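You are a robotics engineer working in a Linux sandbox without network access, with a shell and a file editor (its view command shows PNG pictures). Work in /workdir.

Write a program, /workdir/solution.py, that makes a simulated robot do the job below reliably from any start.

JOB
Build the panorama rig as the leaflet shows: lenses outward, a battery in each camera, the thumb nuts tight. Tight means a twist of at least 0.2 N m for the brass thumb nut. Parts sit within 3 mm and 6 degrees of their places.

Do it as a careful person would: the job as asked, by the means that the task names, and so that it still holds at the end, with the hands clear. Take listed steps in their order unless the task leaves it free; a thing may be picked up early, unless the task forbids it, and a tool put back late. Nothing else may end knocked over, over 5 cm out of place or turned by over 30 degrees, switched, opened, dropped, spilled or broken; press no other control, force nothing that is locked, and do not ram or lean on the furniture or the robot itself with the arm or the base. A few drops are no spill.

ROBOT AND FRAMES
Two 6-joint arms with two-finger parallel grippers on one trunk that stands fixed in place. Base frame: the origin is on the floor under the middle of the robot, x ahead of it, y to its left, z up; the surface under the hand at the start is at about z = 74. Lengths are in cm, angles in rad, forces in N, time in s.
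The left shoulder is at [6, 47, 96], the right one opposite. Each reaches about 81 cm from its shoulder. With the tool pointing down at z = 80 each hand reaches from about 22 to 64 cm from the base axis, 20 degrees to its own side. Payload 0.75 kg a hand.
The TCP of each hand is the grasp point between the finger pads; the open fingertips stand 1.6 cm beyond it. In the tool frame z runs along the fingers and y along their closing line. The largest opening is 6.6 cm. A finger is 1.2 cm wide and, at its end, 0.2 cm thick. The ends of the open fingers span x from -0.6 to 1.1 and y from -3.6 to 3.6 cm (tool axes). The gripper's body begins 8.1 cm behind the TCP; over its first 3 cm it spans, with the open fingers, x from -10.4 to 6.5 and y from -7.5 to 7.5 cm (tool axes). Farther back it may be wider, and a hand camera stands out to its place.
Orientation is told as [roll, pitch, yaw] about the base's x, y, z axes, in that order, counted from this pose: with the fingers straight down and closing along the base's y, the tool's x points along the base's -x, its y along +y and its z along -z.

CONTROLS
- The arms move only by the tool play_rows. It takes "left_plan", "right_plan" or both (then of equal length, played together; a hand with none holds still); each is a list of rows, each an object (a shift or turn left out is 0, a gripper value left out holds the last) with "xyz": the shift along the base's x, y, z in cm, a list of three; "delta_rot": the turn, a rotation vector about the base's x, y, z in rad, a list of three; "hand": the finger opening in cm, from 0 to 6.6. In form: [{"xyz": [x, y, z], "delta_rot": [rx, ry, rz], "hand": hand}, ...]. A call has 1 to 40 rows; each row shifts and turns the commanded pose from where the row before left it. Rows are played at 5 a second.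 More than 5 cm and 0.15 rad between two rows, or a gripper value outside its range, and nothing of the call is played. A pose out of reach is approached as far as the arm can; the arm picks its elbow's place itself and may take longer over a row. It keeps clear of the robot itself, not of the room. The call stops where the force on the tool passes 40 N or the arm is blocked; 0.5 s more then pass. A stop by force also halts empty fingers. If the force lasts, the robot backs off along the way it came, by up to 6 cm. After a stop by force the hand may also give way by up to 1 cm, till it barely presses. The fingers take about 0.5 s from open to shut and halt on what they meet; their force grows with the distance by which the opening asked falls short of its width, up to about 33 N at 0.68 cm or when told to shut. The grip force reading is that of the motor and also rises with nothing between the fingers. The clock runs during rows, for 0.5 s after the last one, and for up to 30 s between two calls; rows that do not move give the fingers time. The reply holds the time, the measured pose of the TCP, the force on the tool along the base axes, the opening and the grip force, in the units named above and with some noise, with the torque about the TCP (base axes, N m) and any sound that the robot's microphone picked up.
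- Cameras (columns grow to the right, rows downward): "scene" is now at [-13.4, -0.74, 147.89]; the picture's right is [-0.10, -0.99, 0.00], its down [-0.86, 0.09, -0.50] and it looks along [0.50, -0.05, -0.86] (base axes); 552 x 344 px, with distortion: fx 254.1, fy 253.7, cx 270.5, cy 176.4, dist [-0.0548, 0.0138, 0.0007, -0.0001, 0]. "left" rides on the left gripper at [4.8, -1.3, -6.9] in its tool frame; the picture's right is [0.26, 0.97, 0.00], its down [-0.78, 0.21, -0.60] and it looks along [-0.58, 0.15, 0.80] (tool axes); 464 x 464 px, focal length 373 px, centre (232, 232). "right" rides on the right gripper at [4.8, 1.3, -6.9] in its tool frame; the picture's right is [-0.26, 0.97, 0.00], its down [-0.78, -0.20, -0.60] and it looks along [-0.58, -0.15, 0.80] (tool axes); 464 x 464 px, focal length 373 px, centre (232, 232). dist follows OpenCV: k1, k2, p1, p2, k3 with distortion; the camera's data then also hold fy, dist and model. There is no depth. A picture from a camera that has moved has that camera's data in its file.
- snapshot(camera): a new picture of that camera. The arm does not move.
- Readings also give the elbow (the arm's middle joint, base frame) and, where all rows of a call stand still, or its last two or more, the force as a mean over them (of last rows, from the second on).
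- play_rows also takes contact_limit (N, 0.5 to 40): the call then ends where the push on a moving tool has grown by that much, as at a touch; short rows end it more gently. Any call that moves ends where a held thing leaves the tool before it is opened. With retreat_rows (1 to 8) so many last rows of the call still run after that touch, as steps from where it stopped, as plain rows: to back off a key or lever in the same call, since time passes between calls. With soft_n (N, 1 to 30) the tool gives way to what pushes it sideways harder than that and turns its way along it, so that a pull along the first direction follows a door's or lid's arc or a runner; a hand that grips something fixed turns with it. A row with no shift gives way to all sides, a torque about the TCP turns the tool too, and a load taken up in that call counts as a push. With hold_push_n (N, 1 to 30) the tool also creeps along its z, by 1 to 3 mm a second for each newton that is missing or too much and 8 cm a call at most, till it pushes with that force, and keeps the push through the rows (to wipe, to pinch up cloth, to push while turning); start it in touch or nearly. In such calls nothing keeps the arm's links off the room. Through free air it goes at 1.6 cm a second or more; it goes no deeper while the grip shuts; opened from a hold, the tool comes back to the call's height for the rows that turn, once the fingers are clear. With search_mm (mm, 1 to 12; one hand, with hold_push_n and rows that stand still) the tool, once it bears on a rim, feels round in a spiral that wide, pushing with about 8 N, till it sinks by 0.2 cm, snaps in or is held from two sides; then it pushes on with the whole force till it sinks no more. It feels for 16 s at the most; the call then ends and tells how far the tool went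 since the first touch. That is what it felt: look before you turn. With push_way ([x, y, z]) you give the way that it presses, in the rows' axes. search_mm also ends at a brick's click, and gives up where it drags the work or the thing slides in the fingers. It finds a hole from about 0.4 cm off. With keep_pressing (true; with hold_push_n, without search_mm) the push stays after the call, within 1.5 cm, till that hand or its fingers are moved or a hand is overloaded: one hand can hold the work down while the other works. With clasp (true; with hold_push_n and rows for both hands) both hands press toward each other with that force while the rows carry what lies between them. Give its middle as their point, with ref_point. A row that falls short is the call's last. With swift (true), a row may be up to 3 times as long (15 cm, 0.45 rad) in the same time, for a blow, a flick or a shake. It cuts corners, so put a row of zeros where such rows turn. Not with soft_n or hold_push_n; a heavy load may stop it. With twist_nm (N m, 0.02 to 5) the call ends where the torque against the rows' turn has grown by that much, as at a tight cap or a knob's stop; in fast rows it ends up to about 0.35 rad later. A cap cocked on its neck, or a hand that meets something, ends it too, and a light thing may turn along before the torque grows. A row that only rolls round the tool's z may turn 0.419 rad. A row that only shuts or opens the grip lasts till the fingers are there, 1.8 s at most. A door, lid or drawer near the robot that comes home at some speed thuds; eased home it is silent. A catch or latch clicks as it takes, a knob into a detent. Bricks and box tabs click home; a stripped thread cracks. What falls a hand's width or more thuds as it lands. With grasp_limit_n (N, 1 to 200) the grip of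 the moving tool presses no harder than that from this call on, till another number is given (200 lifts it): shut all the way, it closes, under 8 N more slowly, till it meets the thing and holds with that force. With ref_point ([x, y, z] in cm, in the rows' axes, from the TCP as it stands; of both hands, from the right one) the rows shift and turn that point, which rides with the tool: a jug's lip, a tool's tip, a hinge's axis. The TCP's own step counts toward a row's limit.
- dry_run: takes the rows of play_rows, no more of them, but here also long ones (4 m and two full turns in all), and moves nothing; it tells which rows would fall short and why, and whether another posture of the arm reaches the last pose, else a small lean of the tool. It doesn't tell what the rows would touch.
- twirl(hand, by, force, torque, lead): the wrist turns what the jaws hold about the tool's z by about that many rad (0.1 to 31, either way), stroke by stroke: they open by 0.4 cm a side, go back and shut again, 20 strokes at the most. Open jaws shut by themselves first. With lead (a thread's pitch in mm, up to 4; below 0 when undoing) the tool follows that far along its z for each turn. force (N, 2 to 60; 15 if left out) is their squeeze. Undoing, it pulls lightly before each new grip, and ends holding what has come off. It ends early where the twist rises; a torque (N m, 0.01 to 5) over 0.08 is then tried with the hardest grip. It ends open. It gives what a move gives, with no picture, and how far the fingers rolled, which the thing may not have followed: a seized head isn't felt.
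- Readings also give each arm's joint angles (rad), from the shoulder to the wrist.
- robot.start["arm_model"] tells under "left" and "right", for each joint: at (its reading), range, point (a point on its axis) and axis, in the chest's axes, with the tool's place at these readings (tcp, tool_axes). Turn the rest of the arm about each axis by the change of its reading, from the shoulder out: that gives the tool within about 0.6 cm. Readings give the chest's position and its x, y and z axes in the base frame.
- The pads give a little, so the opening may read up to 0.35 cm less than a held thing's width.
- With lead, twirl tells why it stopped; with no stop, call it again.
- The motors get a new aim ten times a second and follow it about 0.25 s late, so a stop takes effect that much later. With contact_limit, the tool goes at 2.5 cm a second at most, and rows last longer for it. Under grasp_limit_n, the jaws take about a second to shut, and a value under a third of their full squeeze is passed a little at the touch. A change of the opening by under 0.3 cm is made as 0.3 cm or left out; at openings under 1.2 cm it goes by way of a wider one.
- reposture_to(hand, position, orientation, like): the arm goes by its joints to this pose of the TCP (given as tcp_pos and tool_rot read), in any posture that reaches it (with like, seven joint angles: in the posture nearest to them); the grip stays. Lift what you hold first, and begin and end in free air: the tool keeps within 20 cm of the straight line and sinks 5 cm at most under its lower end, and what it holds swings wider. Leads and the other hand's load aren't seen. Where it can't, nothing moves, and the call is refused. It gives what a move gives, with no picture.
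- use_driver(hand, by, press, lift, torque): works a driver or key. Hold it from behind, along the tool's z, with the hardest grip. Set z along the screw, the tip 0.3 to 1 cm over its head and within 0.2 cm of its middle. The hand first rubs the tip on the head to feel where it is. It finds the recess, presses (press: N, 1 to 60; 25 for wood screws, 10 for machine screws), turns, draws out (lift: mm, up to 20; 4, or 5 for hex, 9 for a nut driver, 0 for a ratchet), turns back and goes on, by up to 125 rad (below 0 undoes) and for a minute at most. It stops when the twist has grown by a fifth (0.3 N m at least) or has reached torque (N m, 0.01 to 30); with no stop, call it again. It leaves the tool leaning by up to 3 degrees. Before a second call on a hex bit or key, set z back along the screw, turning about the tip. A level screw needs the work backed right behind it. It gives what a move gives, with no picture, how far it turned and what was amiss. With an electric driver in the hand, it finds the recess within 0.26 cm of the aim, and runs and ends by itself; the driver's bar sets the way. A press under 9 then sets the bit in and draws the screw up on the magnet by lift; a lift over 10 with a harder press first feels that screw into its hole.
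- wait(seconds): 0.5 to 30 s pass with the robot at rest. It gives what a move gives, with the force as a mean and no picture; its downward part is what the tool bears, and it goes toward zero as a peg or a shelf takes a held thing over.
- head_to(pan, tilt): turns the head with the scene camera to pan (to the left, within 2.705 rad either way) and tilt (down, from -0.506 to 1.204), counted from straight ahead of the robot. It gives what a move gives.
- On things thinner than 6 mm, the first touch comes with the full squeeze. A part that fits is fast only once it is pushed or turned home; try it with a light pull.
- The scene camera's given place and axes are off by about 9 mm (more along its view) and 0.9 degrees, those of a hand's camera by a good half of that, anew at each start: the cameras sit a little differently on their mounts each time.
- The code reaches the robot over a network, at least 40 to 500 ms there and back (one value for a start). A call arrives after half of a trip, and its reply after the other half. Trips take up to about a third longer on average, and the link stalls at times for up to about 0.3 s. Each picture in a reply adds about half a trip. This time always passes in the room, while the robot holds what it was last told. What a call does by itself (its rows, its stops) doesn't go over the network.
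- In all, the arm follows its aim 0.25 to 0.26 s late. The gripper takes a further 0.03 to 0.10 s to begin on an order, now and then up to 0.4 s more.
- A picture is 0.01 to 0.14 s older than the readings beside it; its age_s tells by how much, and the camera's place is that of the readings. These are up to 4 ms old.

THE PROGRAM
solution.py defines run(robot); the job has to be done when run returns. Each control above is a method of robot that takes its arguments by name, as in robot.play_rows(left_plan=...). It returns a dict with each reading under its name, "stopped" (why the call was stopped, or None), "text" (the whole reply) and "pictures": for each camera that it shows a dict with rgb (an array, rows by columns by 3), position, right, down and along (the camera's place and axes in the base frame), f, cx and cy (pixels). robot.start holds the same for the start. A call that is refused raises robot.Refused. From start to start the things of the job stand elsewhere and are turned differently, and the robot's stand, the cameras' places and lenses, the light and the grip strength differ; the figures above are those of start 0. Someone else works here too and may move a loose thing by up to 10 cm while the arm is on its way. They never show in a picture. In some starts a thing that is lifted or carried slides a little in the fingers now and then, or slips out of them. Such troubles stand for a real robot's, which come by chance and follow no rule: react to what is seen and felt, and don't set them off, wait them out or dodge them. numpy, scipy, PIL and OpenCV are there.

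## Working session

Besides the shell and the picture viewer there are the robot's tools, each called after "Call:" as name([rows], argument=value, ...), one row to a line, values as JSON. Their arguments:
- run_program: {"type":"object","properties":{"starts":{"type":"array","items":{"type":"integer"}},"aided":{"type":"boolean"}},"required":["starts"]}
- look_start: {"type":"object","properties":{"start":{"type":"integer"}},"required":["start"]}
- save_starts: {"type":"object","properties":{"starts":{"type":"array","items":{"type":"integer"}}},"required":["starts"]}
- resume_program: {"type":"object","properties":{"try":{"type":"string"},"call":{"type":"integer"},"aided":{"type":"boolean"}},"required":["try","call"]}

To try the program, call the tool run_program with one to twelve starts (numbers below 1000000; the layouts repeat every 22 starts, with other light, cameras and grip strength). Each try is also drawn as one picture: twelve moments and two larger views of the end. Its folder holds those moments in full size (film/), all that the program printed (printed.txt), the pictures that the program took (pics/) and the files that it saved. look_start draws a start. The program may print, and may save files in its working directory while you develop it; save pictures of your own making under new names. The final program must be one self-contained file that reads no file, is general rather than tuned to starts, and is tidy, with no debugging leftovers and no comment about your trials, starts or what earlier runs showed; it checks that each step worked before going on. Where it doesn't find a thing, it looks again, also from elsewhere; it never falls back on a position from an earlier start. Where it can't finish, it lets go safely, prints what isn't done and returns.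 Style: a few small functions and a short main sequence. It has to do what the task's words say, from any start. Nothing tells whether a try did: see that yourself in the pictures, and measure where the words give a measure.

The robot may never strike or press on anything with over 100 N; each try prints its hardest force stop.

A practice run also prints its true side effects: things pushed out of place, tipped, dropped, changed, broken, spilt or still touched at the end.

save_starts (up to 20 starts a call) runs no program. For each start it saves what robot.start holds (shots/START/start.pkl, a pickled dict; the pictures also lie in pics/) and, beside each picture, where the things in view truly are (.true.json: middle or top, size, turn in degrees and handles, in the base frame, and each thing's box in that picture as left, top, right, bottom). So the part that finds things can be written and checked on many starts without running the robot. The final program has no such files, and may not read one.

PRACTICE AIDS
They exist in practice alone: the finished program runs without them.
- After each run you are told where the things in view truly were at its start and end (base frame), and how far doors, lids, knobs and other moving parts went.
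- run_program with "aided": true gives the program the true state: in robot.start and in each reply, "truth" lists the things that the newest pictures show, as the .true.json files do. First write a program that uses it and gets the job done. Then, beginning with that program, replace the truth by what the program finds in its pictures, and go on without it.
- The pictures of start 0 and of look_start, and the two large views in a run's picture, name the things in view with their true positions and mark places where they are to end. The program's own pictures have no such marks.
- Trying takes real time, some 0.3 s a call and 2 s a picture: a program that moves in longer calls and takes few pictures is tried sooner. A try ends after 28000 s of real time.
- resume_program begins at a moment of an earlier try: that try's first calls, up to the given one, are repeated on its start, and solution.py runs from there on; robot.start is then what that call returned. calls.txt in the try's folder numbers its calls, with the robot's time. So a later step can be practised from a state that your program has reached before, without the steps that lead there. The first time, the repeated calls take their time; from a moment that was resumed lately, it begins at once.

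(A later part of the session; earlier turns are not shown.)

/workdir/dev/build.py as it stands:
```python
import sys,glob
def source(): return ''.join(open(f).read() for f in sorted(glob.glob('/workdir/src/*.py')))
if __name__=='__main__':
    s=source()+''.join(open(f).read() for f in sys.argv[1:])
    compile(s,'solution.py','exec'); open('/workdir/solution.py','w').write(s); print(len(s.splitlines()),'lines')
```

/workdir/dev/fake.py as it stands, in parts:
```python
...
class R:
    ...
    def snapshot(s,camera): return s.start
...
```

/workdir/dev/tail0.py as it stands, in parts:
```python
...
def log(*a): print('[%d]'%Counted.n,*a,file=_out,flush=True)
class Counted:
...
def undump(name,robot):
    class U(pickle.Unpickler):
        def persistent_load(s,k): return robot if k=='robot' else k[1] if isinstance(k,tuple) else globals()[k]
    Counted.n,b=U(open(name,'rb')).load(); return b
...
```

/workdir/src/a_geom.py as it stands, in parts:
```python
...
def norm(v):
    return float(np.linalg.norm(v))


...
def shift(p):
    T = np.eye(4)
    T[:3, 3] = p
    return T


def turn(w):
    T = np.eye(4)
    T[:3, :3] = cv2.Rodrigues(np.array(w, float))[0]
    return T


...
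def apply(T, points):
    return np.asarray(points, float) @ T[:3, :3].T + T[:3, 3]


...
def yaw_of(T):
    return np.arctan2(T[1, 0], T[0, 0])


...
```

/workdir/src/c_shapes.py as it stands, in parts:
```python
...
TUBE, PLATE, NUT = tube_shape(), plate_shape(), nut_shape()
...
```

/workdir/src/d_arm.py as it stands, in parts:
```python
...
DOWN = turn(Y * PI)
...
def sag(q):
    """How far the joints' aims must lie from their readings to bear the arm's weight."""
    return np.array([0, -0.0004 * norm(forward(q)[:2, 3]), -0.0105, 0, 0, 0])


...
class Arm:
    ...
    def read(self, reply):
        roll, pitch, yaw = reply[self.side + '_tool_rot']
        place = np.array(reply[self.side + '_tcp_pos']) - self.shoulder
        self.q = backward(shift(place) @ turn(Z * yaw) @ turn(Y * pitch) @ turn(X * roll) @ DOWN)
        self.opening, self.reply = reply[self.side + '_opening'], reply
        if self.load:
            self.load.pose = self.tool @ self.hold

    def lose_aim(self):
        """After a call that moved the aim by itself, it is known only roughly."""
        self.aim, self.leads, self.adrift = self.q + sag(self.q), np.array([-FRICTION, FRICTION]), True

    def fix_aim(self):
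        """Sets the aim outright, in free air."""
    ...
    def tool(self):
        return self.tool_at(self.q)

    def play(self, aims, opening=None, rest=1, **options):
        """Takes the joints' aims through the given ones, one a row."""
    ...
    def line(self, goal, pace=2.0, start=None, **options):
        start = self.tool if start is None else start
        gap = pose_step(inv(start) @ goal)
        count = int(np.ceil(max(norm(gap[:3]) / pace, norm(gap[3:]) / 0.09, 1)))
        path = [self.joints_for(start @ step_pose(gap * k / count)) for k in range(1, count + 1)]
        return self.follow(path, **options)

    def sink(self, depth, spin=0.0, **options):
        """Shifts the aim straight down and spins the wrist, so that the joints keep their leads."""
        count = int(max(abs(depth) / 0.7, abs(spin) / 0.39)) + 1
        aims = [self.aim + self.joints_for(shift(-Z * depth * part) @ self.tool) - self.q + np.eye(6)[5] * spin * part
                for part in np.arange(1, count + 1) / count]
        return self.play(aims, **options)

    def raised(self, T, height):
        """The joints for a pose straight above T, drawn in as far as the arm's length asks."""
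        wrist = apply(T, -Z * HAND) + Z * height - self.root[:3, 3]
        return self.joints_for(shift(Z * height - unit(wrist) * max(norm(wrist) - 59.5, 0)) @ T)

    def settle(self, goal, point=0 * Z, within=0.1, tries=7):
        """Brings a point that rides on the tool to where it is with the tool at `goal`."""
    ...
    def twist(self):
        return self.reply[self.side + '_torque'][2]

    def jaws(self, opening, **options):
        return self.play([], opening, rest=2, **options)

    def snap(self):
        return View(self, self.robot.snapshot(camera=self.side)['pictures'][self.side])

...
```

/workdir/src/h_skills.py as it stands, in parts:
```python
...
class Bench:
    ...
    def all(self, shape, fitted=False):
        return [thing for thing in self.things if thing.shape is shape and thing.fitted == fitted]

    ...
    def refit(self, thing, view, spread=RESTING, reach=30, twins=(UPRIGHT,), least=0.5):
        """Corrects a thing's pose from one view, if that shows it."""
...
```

View /workdir/view/a.png

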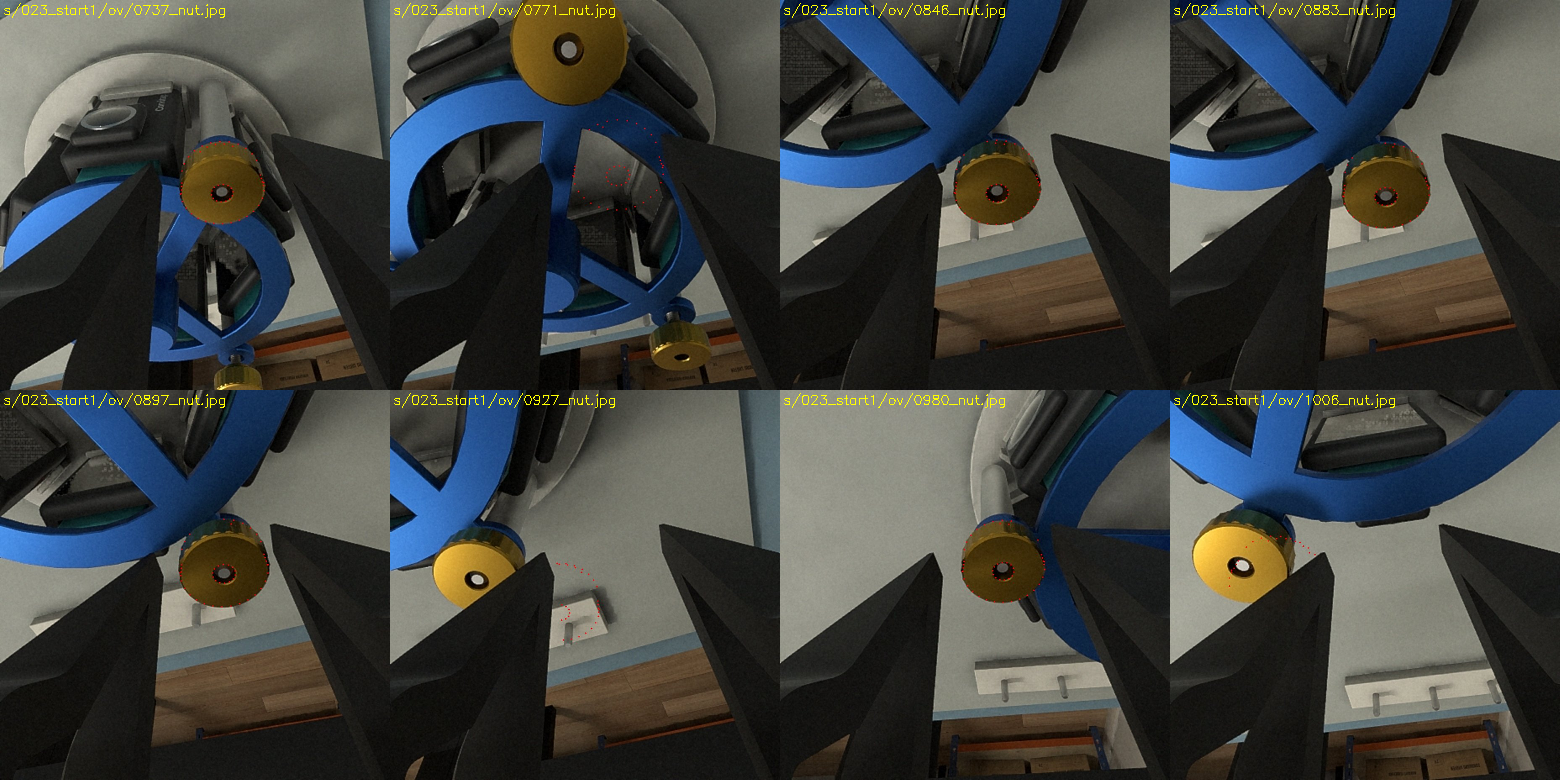

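```bash
cd /workdir && python3 - <<'EOF'
def sub(f,a,b,n=1):
    s=open(f).read(); assert a in s,(f,a); open(f,'w').write(s.replace(a,b,n))
sub('src/d_arm.py','''    def raised(self''','''    def relax(self, **options):
        """Takes the strain off the joints, so that none of them creeps on."""
        return self.play([self.q + sag(self.q) + self.leads.mean(0)], **options)

    def raised(self''')
EOF
cat > dev/x9.py <<'EOF'
def run(robot):
    robot=Counted(robot); b=undump('/workdir/runs/022_start1/s635.pkl',robot); a=b.right; Counted.n=735
    nut=b.all(NUT,True)[0]; a.read(robot.start); a.lose_aim(); a.line(shift(Z*3)@a.tool); a.fix_aim()
    def tr():
        r=robot.snapshot(camera='right'); T=r.get('truth',[]); T=T['things'] if isinstance(T,dict) else T
        n=[t for t in T if 'nut' in t['name']]; n=min(n,key=lambda t:norm(np.subtract(t['centre'],nut.at))) if n else None
        return (n and (n['centre'],n['yaw'])),[t['yaw'] for t in T if t['name'] in('rig base','blue top plate')]
    def note(t,truth=True): log(t,'off',(apply(a.tool,Z)-apply(G,Z))*10,'q6 %.2f lead %.3f'%(a.q[5],a.aim[5]-a.q[5]),'T',a.twist(),'F',a.reply['right_ft_force'],a.opening,a.reply['right_grip_force'],*(tr() if truth else ()))
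    def grab(q6):
        global G
        a.sink(0,q6-a.q[5]); b.refit(nut,a.snap(),(.3,.3,.3,.02,.02,.01),60,least=.4)
        G=shift(nut.at)@turn(Z*yaw_of(a.tool@DOWN))@DOWN@shift([-.25,0,-.95])
        a.line(G,1.0); a.settle(G,Z,.1,5); note('settled',0); a.relax(rest=3); note('relaxed',0); log('leads',a.leads*1000)
        a.jaws(0,grasp_limit_n=200); note('shut')
    def release():
        a.relax(); a.jaws(4.2); note('open'); a.line(shift(Z*2)@a.tool)
    nut.pose=shift(apply(a.tool,Z*.85)-Z*3)
    grab(-2.75); high=0
    for k in range(30):
        if not a.sink(0,.06 if high else .25,rest=3): break
        high+=a.twist()>.27 or high>0; note('step')
        if high>5: break
    release()
    grab(0)
    for k in range(8):
        if not a.sink(0,.06,rest=3): break
        note('again')
    release()
    grab(0)
    for k in range(14):
        if not a.sink(0,-.05,rest=3): break
        note('undo')
    release()
EOF
python3 dev/build.py dev/tail0.py dev/x9.py
```

```text
1645 lines
```

Call:
resume_program(try="023_start1", call=735, aided=true)

```text
start 1: the program ran to its end; ended at 1634 s after 113 calls; force stops 0; side effects: none; picture: runs/024_start1/film.png
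truly, at the start (base frame, cm): rig base middle [49.1, -6.0, 79.9], turned 8.0 degrees; rig camera middle [39.7, 26.3, 78.1], turned -8.0 degrees; teal battery middle [26.4, 20.5, 75.7], turned -100.0 degrees; rig camera middle [48.5, 35.7, 77.7], turned 120.0 degrees; teal battery middle [59.8, 24.1, 76.5], turned -166.0 degrees; rig camera middle [30.5, -8.1, 78.1], turned -40.0 degrees; teal battery middle [41.4, 9.5, 76.5], turned 3.0 degrees; rig camera middle [52.7, 26.0, 78.1], turned -98.0 degrees; teal battery middle [28.3, 25.8, 76.5], turned -26.0 degrees; rig camera middle [43.5, 16.7, 78.1], turned 152.0 degrees; teal battery middle [38.4, 32.9, 76.5], turned 133.0 degrees; rig camera middle [31.2, 2.4, 78.1], turned 144.0 degrees; teal battery middle [58.3, 16.6, 76.5], turned 116.0 degrees; blue top plate middle [56.2, -27.9, 76.2], turned -179.0 degrees; spacer tube middle [33.5, -23.0, 79.5], turned -90.0 degrees; spacer tube middle [33.5, -28.0, 79.5], turned -90.0 degrees
truly, at the end (base frame, cm): rig base middle [47.5, -32.8, 79.9], turned 160.0 degrees; rig camera middle [48.6, -38.9, 79.1], turned 11.0 degrees; rig camera middle [52.3, -28.8, 79.1], turned 130.0 degrees; rig camera middle [53.4, -34.9, 79.1], turned 70.0 degrees; rig camera middle [41.6, -30.7, 79.1], turned -109.0 degrees; rig camera middle [46.4, -26.7, 79.1], turned -170.0 degrees; rig camera middle [42.7, -36.9, 79.1], turned -50.0 degrees; teal battery middle [48.6, -38.6, 81.5], turned 11.0 degrees; blue top plate middle [46.3, -33.0, 84.6], turned -80.0 degrees; spacer tube middle [50.3, -25.4, 79.5], turned -22.0 degrees; spacer tube middle [52.5, -38.8, 79.5], turned -141.0 degrees; spacer tube middle [39.8, -34.1, 79.5], turned 100.0 degrees; brass thumb nut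 middle [39.8, -34.2, 85.1], turned 100.0 degrees; brass thumb nut middle [50.2, -25.5, 85.1], turned -163.0 degrees; brass thumb nut middle [52.5, -38.8, 84.5], turned -142.0 degrees; peg holder middle [32.9, -28.4, 76.3], turned -91.0 degrees
```

```bash
cd /workdir; cut -c1-200 runs/024_start1/log.txt
```

```text
[739]   refit nut 0.73 50 [-0.37 -0.15 -0.61] [-0.06 -0.09  0.  ]
[744] settled off [ 0.4   0.14 -0.73] q6 -2.74 lead 0.003 T 0.04 F [0.3, 0.5, 2.5] 3.84 0.0
[745] relaxed off [-0.36  0.33 -0.74] q6 -2.74 lead 0.003 T 0.0 F [-3.2, 1.3, -1.6] 3.84 0.1
[745] leads [[ -4.82 -11.64  -6.39   0.09   0.34  -3.55]
 [  3.99  11.53   7.27   5.09   6.34   6.45]]
[747] shut off [-0.67  0.23 -0.64] q6 -2.74 lead 0.001 T -0.1 F [-5.7, -0.7, 0.6] 2.46 22.8 None [162.0, -78.0]
[749] step off [-0.38  0.76 -0.65] q6 -2.51 lead 0.016 T 0.16 F [-1.4, -0.1, -1.3] 2.46 23.5 ([40.1, -34.3, 85.1], 101.0) [162.0, -78.0]
[751] step off [-0.15  1.65 -0.55] q6 -2.25 lead 0.009 T 0.1 F [-1.2, 0.0, -0.5] 2.46 23.2 ([52.9, -38.5, 84.5], -56.0) [162.0, -78.0]
[753] step off [ 0.27  2.07 -0.55] q6 -2.00 lead 0.013 T 0.17 F [2.3, 1.2, 0.1] 2.46 22.7 ([52.9, -38.5, 84.5], -70.0) [162.0, -78.0]
[755] step off [ 0.81  2.38 -0.65] q6 -1.74 lead 0.005 T 0.12 F [4.6, 1.9, 0.3] 2.46 22.7 ([40.1, -34.3, 85.1], 101.0) [162.0, -78.0]
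[757] step off [ 0.92  2.18 -0.64] q6 -1.50 lead 0.012 T 0.16 F [1.7, 0.7, 0.6] 2.46 23.1 ([50.2, -25.3, 85.1], -162.0) [162.0, -78.0]
[759] step off [ 0.61  0.94 -0.53] q6 -1.24 lead 0.004 T 0.06 F [-4.1, -1.1, -0.4] 2.46 22.8 ([52.8, -38.6, 84.5], -113.0) [161.0, -79.0]
[761] step off [ 0.9   0.65 -0.53] q6 -1.00 lead 0.009 T 0.15 F [-2.2, -1.0, 0.1] 2.46 23.4 ([52.7, -38.7, 84.5], -127.0) [161.0, -79.0]
[763] step off [ 0.9   0.15 -0.63] q6 -0.75 lead 0.010 T 0.19 F [-2.6, -1.4, 0.9] 2.46 23.2 ([52.7, -38.7, 84.5], -141.0) [161.0, -79.0]
[765] step off [ 1.01 -0.65 -0.53] q6 -0.50 lead 0.011 T 0.18 F [-0.6, -1.5, 0.2] 2.46 22.9 ([52.7, -38.7, 84.5], -154.0) [161.0, -79.0]
[767] step off [ 0.6  -1.3  -0.41] q6 -0.25 lead 0.010 T 0.35 F [-2.4, -0.9, -0.3] 2.46 22.7 ([52.6, -38.7, 84.5], -165.0) [161.0, -79.0]
[769] step off [ 0.8  -1.29 -0.42] q6 -0.19 lead 0.010 T 0.28 F [0.6, -1.1, 0.4] 2.46 22.9 ([52.6, -38.7, 84.5], -168.0) [161.0, -79.0]
[771] step off [ 0.91 -1.4  -0.41] q6 -0.13 lead 0.013 T 0.41 F [-1.1, -1.0, 0.9] 2.46 23.0 ([52.6, -38.7, 84.5], -170.0) [161.0, -79.0]
[773] step off [ 1.43 -1.38 -0.71] q6 -0.07 lead 0.013 T 0.33 F [4.3, 0.4, -1.1] 2.46 22.5 ([52.6, -38.7, 84.5], -171.0) [160.0, -80.0]
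[775] step off [ 0.91 -1.69 -0.61] q6 -0.01 lead 0.010 T 0.29 F [-4.8, -1.8, 0.1] 2.49 23.2 ([52.6, -38.7, 84.5], -171.0) [160.0, -80.0]
[777] step off [ 1.44 -1.69 -0.71] q6 0.06 lead 0.006 T 0.3 F [5.1, -0.4, 0.0] 2.49 23.3 ([52.6, -38.7, 84.5], -171.0) [160.0, -80.0]
[780] open off [ 1.31 -1.26 -0.72] q6 0.05 lead 0.002 T -0.04 F [-0.6, -0.1, 0.3] 4.2 0.1 ([52.6, -38.7, 84.5], -171.0) [160.0, -80.0]
[783]   refit nut 0.84 50 [-0.3  -0.17 -0.24] [-0.03 -0.06 -0.  ]
[784] settled off [0.12 0.56 0.88] q6 -0.00 lead -0.004 T -0.14 F [0.5, 1.0, 2.4] 4.2 0.1
[785] relaxed off [-0.97  1.17  2.27] q6 -0.00 lead 0.002 T -0.06 F [-8.1, -1.0, -0.4] 4.2 0.0
[785] leads [[ -5.47  -8.16 -12.79  -1.1    6.63  -3.79]
 [  3.34  15.01   0.86   3.9   12.63   6.21]]
[787] shut off [-0.56  0.05  2.28] q6 -0.00 lead 0.003 T 0.01 F [-5.8, -0.8, -0.2] 2.49 22.7 ([52.6, -38.7, 84.5], -171.0) [160.0, -80.0]
[789] again off [-0.26 -0.05  2.28] q6 0.04 lead 0.016 T 0.36 F [-3.6, -1.0, 0.2] 2.49 23.3 ([52.6, -38.7, 84.5], -171.0) [160.0, -80.0]
[791] again off [ 0.57 -0.24  2.28] q6 0.10 lead 0.016 T 0.28 F [2.6, 0.0, 0.4] 2.49 23.0 ([52.6, -38.7, 84.5], -171.0) [160.0, -80.0]
[793] again off [ 1.12 -0.23  2.29] q6 0.17 lead 0.013 T 0.23 F [7.3, 1.3, 1.9] 2.49 23.0 ([52.6, -38.7, 84.5], -171.0) [160.0, -80.0]
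[795] again off [ 0.69 -0.44  2.28] q6 0.23 lead 0.012 T 0.21 F [0.1, -1.3, 0.7] 2.46 22.6 ([52.6, -38.7, 84.5], -171.0) [160.0, -80.0]
[797] again off [ 1.63 -0.71  2.29] q6 0.29 lead 0.008 T 0.22 F [5.9, -0.4, 1.9] 2.46 22.7 ([52.6, -38.7, 84.5], -171.0) [160.0, -80.0]
[799] again off [ 0.69 -0.94  2.39] q6 0.34 lead 0.018 T 0.27 F [-3.3, -2.3, -0.7] 2.46 23.1 ([52.6, -38.7, 84.5], -171.0) [160.0, -80.0]
[801] again off [ 0.61 -1.26  2.39] q6 0.40 lead 0.017 T 0.39 F [1.5, -0.6, 0.4] 2.46 23.0 ([52.6, -38.7, 84.5], -172.0) [160.0, -80.0]
[803] again off [ 1.12 -1.56  2.4 ] q6 0.46 lead 0.016 T 0.35 F [5.3, -0.2, 1.4] 2.49 23.2 ([52.6, -38.7, 84.5], -172.0) [160.0, -80.0]
[806] open off [-0.25 -2.49  2.7 ] q6 0.47 lead -0.000 T 0.04 F [-6.7, -1.0, -0.9] 4.17 0.1 ([52.6, -38.7, 84.5], -172.0) [160.0, -80.0]
[809]   refit nut 0.82 50 [-0.04 -0.03  0.  ] [ 0.1  -0.08  0.  ]
[813] settled off [ 0.1   0.41 -0.76] q6 0.02 lead 0.004 T 0.02 F [10.7, 2.7, -1.8] 4.17 0.0
[814] relaxed off [ 1.37  0.54 -0.85] q6 0.02 lead 0.005 T 0.17 F [8.4, 0.4, 0.3] 4.17 0.1
[814] leads [[ -4.89 -12.73  -5.58  -0.93  -2.84   0.64]
 [  5.52  11.12   6.45   4.07   3.16  10.64]]
[816] shut off [ 1.47  0.32 -0.75] q6 0.02 lead -0.002 T 0.05 F [4.7, 0.1, 0.3] 2.49 23.3 ([52.6, -38.7, 84.4], -172.0) [160.0, -80.0]
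[818] undo off [ 1.36  0.44 -0.76] q6 -0.02 lead -0.004 T -0.11 F [5.2, 0.4, 0.2] 2.49 22.8 ([52.6, -38.7, 84.4], -170.0) [160.0, -80.0]
[820] undo off [ 1.16  0.64 -0.76] q6 -0.06 lead -0.017 T -0.2 F [3.3, 1.5, 0.8] 2.49 22.9 ([52.6, -38.7, 84.5], -168.0) [160.0, -80.0]
[822] undo off [ 1.16  0.83 -0.75] q6 -0.11 lead -0.012 T -0.22 F [2.2, 0.7, -0.2] 2.49 23.3 ([52.6, -38.7, 84.5], -165.0) [160.0, -80.0]
[824] undo off [ 0.95  1.03 -0.76] q6 -0.16 lead -0.017 T -0.19 F [-2.1, -0.1, 0.5] 2.49 22.4 ([52.6, -38.7, 84.5], -163.0) [160.0, -80.0]
[826] undo off [ 0.75  1.24 -0.66] q6 -0.22 lead -0.011 T -0.22 F [-2.3, 0.3, 0.2] 2.49 22.9 ([52.5, -38.7, 84.5], -160.0) [160.0, -80.0]
[828] undo off [ 0.63  1.45 -0.67] q6 -0.26 lead -0.016 T -0.19 F [-2.9, -0.1, -0.1] 2.49 22.7 ([52.5, -38.7, 84.5], -157.0) [160.0, -80.0]
[830] undo off [ 0.53  1.63 -0.66] q6 -0.31 lead -0.012 T -0.2 F [-1.8, -0.3, 1.0] 2.49 23.6 ([52.5, -38.7, 84.5], -154.0) [160.0, -80.0]
[832] undo off [ 0.42  1.73 -0.76] q6 -0.36 lead -0.017 T -0.21 F [-2.0, 0.7, -0.8] 2.49 23.0 ([52.5, -38.7, 84.5], -152.0) [160.0, -80.0]
[834] undo off [ 0.11  2.13 -0.57] q6 -0.42 lead -0.012 T -0.23 F [-2.4, 0.7, 0.3] 2.49 22.8 ([52.5, -38.7, 84.5], -148.0) [160.0, -80.0]
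[836] undo off [ 0.02  2.21 -0.67] q6 -0.46 lead -0.018 T -0.17 F [-1.6, -0.2, 0.0] 2.49 23.4 ([52.5, -38.7, 84.5], -146.0) [160.0, -80.0]
[838] undo off [-0.42  2.21 -0.57] q6 -0.51 lead -0.016 T -0.2 F [-6.6, 0.6, -0.3] 2.46 23.5 ([52.5, -38.8, 84.5], -145.0) [160.0, -80.0]
[840] undo off [-0.52  2.09 -0.66] q6 -0.56 lead -0.014 T -0.17 F [3.1, 0.5, 0.7] 2.46 22.8 ([52.5, -38.8, 84.5], -145.0) [160.0, -80.0]
[842] undo off [-0.83  2.2  -0.67] q6 -0.61 lead -0.014 T -0.25 F [-7.0, -0.7, 0.0] 2.46 22.8 ([52.5, -38.8, 84.5], -145.0) [160.0, -80.0]
[844] undo off [-0.95  2.3  -0.67] q6 -0.66 lead -0.019 T -0.21 F [-2.3, 0.5, 0.3] 2.46 23.1 ([52.5, -38.8, 84.5], -142.0) [160.0, -80.0]
[847] open off [-1.48  2.81 -0.28] q6 -0.66 lead 0.005 T 0.14 F [-5.1, -1.1, -0.7] 4.14 0.1 ([52.5, -38.8, 84.5], -142.0) [160.0, -80.0]
```

```bash
cd /workdir && ls && wc -l src/*.py && cat src/d_arm.py
```

```text
dev
pics
runs
shots
solution.py
src
src_old
start0
view
  139 src/a_geom.py
   76 src/b_edges.py
  129 src/c_shapes.py
  216 src/d_arm.py
  185 src/e_vision.py
  135 src/f_world.py
  141 src/g_plan.py
  325 src/h_skills.py
  231 src/i_job.py
 1577 total

# ---------------------------------------------------------------- the arms

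UPPER_ARM, FOREARM, HAND, BEND = 30.594, 30.0, 19.98, 0.1974
DOWN = turn(Y * PI)
SHOULDERS = {'left': np.array([6, 47.0, 96]), 'right': np.array([6, -47.0, 96])}
MOUNTS = {'left': step_pose([4.78, -1.27, -6.95, -0.5443, -0.4183, 1.263]),
          'right': step_pose([4.78, 1.27, -6.95, -0.448, -0.583, 1.7595])}
ERROR_SPREAD = np.array([0.4] * 3 + [0.008] * 3 + [0.02, 0.015, 0.015, 0.04, 0.04, 0.04] + [0.3] * 3 + [0.006] * 3)
FRICTION = np.array([0.003, 0.012, 0.008, 0.0025, 0.003, 0.005])
WIDE = 6.6


def forward(q):
    """The tool's pose, from the shoulder, for waist, shoulder, elbow, forearm roll, wrist pitch and spin."""
    return (turn(Z * q[0]) @ turn(Y * (q[1] + BEND)) @ shift(Z * UPPER_ARM) @ turn(Y * (q[2] - BEND))
            @ shift(Z * FOREARM) @ turn(Z * q[3]) @ turn(Y * q[4]) @ turn(Z * q[5]) @ shift(Z * HAND))


def backward(T):
    """The joints for tool poses (one or many) counted from the shoulder."""
    x, y, z = np.moveaxis(T[..., :3, 3] - HAND * T[..., :3, 2], -1, 0)
    waist = np.arctan2(y, x)
    elbow = np.arccos(np.clip((x * x + y * y + z * z - UPPER_ARM ** 2 - FOREARM ** 2) / (2 * UPPER_ARM * FOREARM), -1, 1))
    rise = np.arctan2(np.hypot(x, y), z) - np.arctan2(FOREARM * np.sin(elbow), UPPER_ARM + FOREARM * np.cos(elbow))
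    c, s, cp, sp = np.cos(waist), np.sin(waist), np.cos(rise + elbow), np.sin(rise + elbow)
    forearm = np.stack([c * cp, s * cp, -sp, -s, c, 0 * c, c * sp, s * sp, cp], -1).reshape(*np.shape(c), 3, 3)
    M = forearm @ T[..., :3, :3]
    return np.stack([waist, rise - BEND, elbow + BEND, np.arctan2(M[..., 1, 2], M[..., 0, 2]),
                     np.arccos(np.clip(M[..., 2, 2], -1, 1)), np.arctan2(M[..., 2, 1], -M[..., 2, 0])], -1)


def within_limits(q, slack=0.0):
    low, high = [-1.9, -1.5, 0.55, -2.2, 0.22, -2.92], [1.9, 1.19, 2.6, 2.2, 2.08, 2.92]
    return ((q > np.add(low, slack)) & (q < np.subtract(high, slack))).all(-1)


def sag(q):
    """How far the joints' aims must lie from their readings to bear the arm's weight."""
    return np.array([0, -0.0004 * norm(forward(q)[:2, 3]), -0.0105, 0, 0, 0])


def fingers(opening):
    """The two tapering fingers as solids in the tool's frame."""
    one = np.array([[0, 0, 1, -1.55], [0, 0, -1, -7.3], [0, -1, 0, opening / 2], [0, 1, 0.46, -0.913 - opening / 2],
                    [-1, 0, 0.35, -0.643], [1, 0, 0.314, -1.337]])
    one /= np.linalg.norm(one[:, :3], axis=1, keepdims=True)
    return np.array([one, one * [1, -1, 1, 1]])


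def hand_points(opening):
    """Points all over the hand, in the tool's frame."""
    return np.vstack([HAND_BODY, FINGER + Y * opening / 2, FINGER * [1, -1, 1] - Y * opening / 2])


HAND_BODY = np.vstack([skin([((0, 0, -9.15), (2.7, 7.9, 2.2)), ((-6.7, 0, -10.3), (4, 2.8, 2.5)),
                             ((5.1, 0, -8.5), (1.8, 2.3, 2))], 1.1), skin([((0, 0, -17), (3.5, 4, 6))], 2.5)])
FINGER = np.array([(x, y, 1.55 - back) for back in np.r_[0:3:0.4, 3:9:0.8]
                   for x in np.linspace(-0.1 - 0.35 * min(back, 6), 0.85 + 0.314 * min(back, 6), 3 + int(back > 1) * 2)
                   for y in np.linspace(0, 0.2 + 0.46 * back, 2 + int(back > 2))])


class Arm:
    """One arm. Its true pose is the read one with 18 errors: of its foot, its joints and its camera's mount."""

    def __init__(self, robot, side):
        self.robot, self.side, self.shoulder = robot, side, SHOULDERS[side]
        self.load, self.hold, self.width = None, None, 0.0
        self.correct(np.zeros(18))
        self.read(robot.start)
        self.lose_aim()

    def correct(self, errors):
        self.errors, self.root = errors, shift(self.shoulder) @ step_pose(errors[:6])
        self.mount = step_pose(errors[12:]) @ MOUNTS[self.side]

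    def read(self, reply):
        roll, pitch, yaw = reply[self.side + '_tool_rot']
        place = np.array(reply[self.side + '_tcp_pos']) - self.shoulder
        self.q = backward(shift(place) @ turn(Z * yaw) @ turn(Y * pitch) @ turn(X * roll) @ DOWN)
        self.opening, self.reply = reply[self.side + '_opening'], reply
        if self.load:
            self.load.pose = self.tool @ self.hold

    def lose_aim(self):
        """After a call that moved the aim by itself, it is known only roughly."""
        self.aim, self.leads, self.adrift = self.q + sag(self.q), np.array([-FRICTION, FRICTION]), True

    def fix_aim(self):
        """Sets the aim outright, in free air."""
        self.lose_aim()
        T = shift(self.shoulder) @ forward(self.aim) @ DOWN
        angles = np.arctan2(T[2, 1], T[2, 2]), -np.arcsin(T[2, 0]), yaw_of(T)
        try:
            self.read(self.robot.reposture_to(hand=self.side, position=T[:3, 3].tolist(), orientation=list(angles),
                                              like=list(self.reply[self.side + '_joint angles'])))
            self.adrift = False
        except self.robot.Refused:
            pass

    def tool_at(self, q):
        return self.root @ forward(q + self.errors[6:12])

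    def joints_for(self, T):
        return backward(inv(self.root) @ T) - self.errors[6:12]

    def reaches(self, T, slack=0.0):
        return within_limits(self.joints_for(T), slack)

    @property
    def tool(self):
        return self.tool_at(self.q)

    def play(self, aims, opening=None, rest=1, **options):
        """Takes the joints' aims through the given ones, one a row."""
        poses = [forward(q) for q in [self.aim, *aims]]
        rows = [{'xyz': (b - a)[:3, 3].tolist(), 'delta_rot': rotvec(b @ inv(a)).tolist()}
                for a, b in zip(poses, poses[1:])] + [{} for _ in range(rest)]
        if opening is not None:
            rows[0]['hand'] = float(np.clip(opening, 0, WIDE))
        for k in range(0, len(rows), 40):
            self.read(self.robot.play_rows(**{self.side + '_plan': rows[k:k + 40]}, **options))
            if self.reply['stopped']:
                log('STOP',self.side,self.reply['stopped'],self.reply[self.side+'_ft_force'],self.tool[:3,3]) #DEV
                self.lose_aim()
                return False
        self.aim = np.array([self.aim, *aims][-1])
        return True

    def follow(self, path, pace=3.0, learn=True, **options):
        """Moves through joint readings. Each joint is aimed beyond its goal by what its friction and sag take."""
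        q, lead, ways, aims = self.q, self.aim - self.q - sag(self.q), np.zeros(6), [self.aim]
        for goal in path:
            going = np.abs(goal - q) > 3e-4
            ways = np.where(going, np.sign(goal - q), ways)
            lead = np.where(going, self.leads[(ways > 0) * 1, range(6)], lead)
            q = np.where(going, goal, q)
            aim = q + lead + sag(q)
            gap = pose_step(inv(forward(aims[-1])) @ forward(aim))
            count = max(1, np.abs(aim - aims[-1])[1:].sum() / 0.4, norm(gap[:3]) / pace, norm(gap[3:]) / 0.11)
            aims += list(np.linspace(aims[-1], aim, int(np.ceil(count)) + 1)[1:])
        start, last = self.q, aims[-1] - aims[-2]
        easing = [aims[-1] - part * last for part in (0.45, 0.15)] if np.abs(last).max() > 0.03 else []
        if not self.play(aims[1:-1] + easing + aims[-1:], **options):
            return False
        if learn:
            self.learn_leads(ways, self.q - start)
        return True

    def learn_leads(self, ways, travel):
        far, leads = np.abs(travel).max() > 0.06, self.aim - self.q - sag(self.q)
        for joint in np.flatnonzero(ways):
            way, k = ways[joint], int(ways[joint] > 0)
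            surprise = leads[joint] - self.leads[k, joint]
            if not far and way * travel[joint] < 3e-4:
                surprise += way * 7e-4
            self.leads[k, joint] += surprise
            self.leads[1 - k, joint] += surprise * far

    def line(self, goal, pace=2.0, start=None, **options):
        start = self.tool if start is None else start
        gap = pose_step(inv(start) @ goal)
        count = int(np.ceil(max(norm(gap[:3]) / pace, norm(gap[3:]) / 0.09, 1)))
        path = [self.joints_for(start @ step_pose(gap * k / count)) for k in range(1, count + 1)]
        return self.follow(path, **options)

    def sink(self, depth, spin=0.0, **options):
        """Shifts the aim straight down and spins the wrist, so that the joints keep their leads."""
        count = int(max(abs(depth) / 0.7, abs(spin) / 0.39)) + 1
        aims = [self.aim + self.joints_for(shift(-Z * depth * part) @ self.tool) - self.q + np.eye(6)[5] * spin * part
                for part in np.arange(1, count + 1) / count]
        return self.play(aims, **options)

    def relax(self, **options):
        """Takes the strain off the joints, so that none of them creeps on."""
        return self.play([self.q + sag(self.q) + self.leads.mean(0)], **options)

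    def raised(self, T, height):
        """The joints for a pose straight above T, drawn in as far as the arm's length asks."""
        wrist = apply(T, -Z * HAND) + Z * height - self.root[:3, 3]
        return self.joints_for(shift(Z * height - unit(wrist) * max(norm(wrist) - 59.5, 0)) @ T)

    def settle(self, goal, point=0 * Z, within=0.1, tries=7):
        """Brings a point that rides on the tool to where it is with the tool at `goal`."""
        for attempt in range(tries + 1):
            error = apply(goal, point) - apply(self.tool, point)
            aligned = norm(rotvec(inv(self.tool) @ goal)) < 0.006 + 0.08 * within
            if (aligned and norm(error * [1, 1, 0.5]) < within) or attempt == tries:
                return norm(error * [1, 1, 0.5]) < 2 * within
            q = self.joints_for(goal)
            if aligned:
                effect = [apply(self.tool_at(self.q + 1e-4 * d), point) - apply(self.tool, point) for d in np.eye(6)[:3]]
                q = self.q + np.r_[np.linalg.solve(np.transpose(effect), error * 1e-4), 0, 0, 0]
            if not self.follow([q]):
                return False

    def twist(self):
        return self.reply[self.side + '_torque'][2]

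    def jaws(self, opening, **options):
        return self.play([], opening, rest=2, **options)

    def snap(self):
        return View(self, self.robot.snapshot(camera=self.side)['pictures'][self.side])

    def viewpoint(self, target, span, spin, lean, sway, lowest):
        """A tool pose from which the camera sees `target` between the fingers; it leans out as far as it must."""
        sight = unit(self.mount[:3, 2] - 0.14 * self.mount[:3, 1])
        heading = shift(target) @ turn(Z * np.arctan2(*(target - self.shoulder)[1::-1]))
        for more in np.arange(0, 1.0, 0.08):
            T = heading @ turn(-Y * (lean + more)) @ turn(X * sway) @ turn(Z * spin) @ DOWN @ shift(-self.mount[:3, 3])
            T = T @ shift(-sight * max(span, (T[2, 3] - lowest) / min(T[2, :3] @ sight, -0.01)))
            if self.reaches(T, 0.05):
                return T
        return None
```

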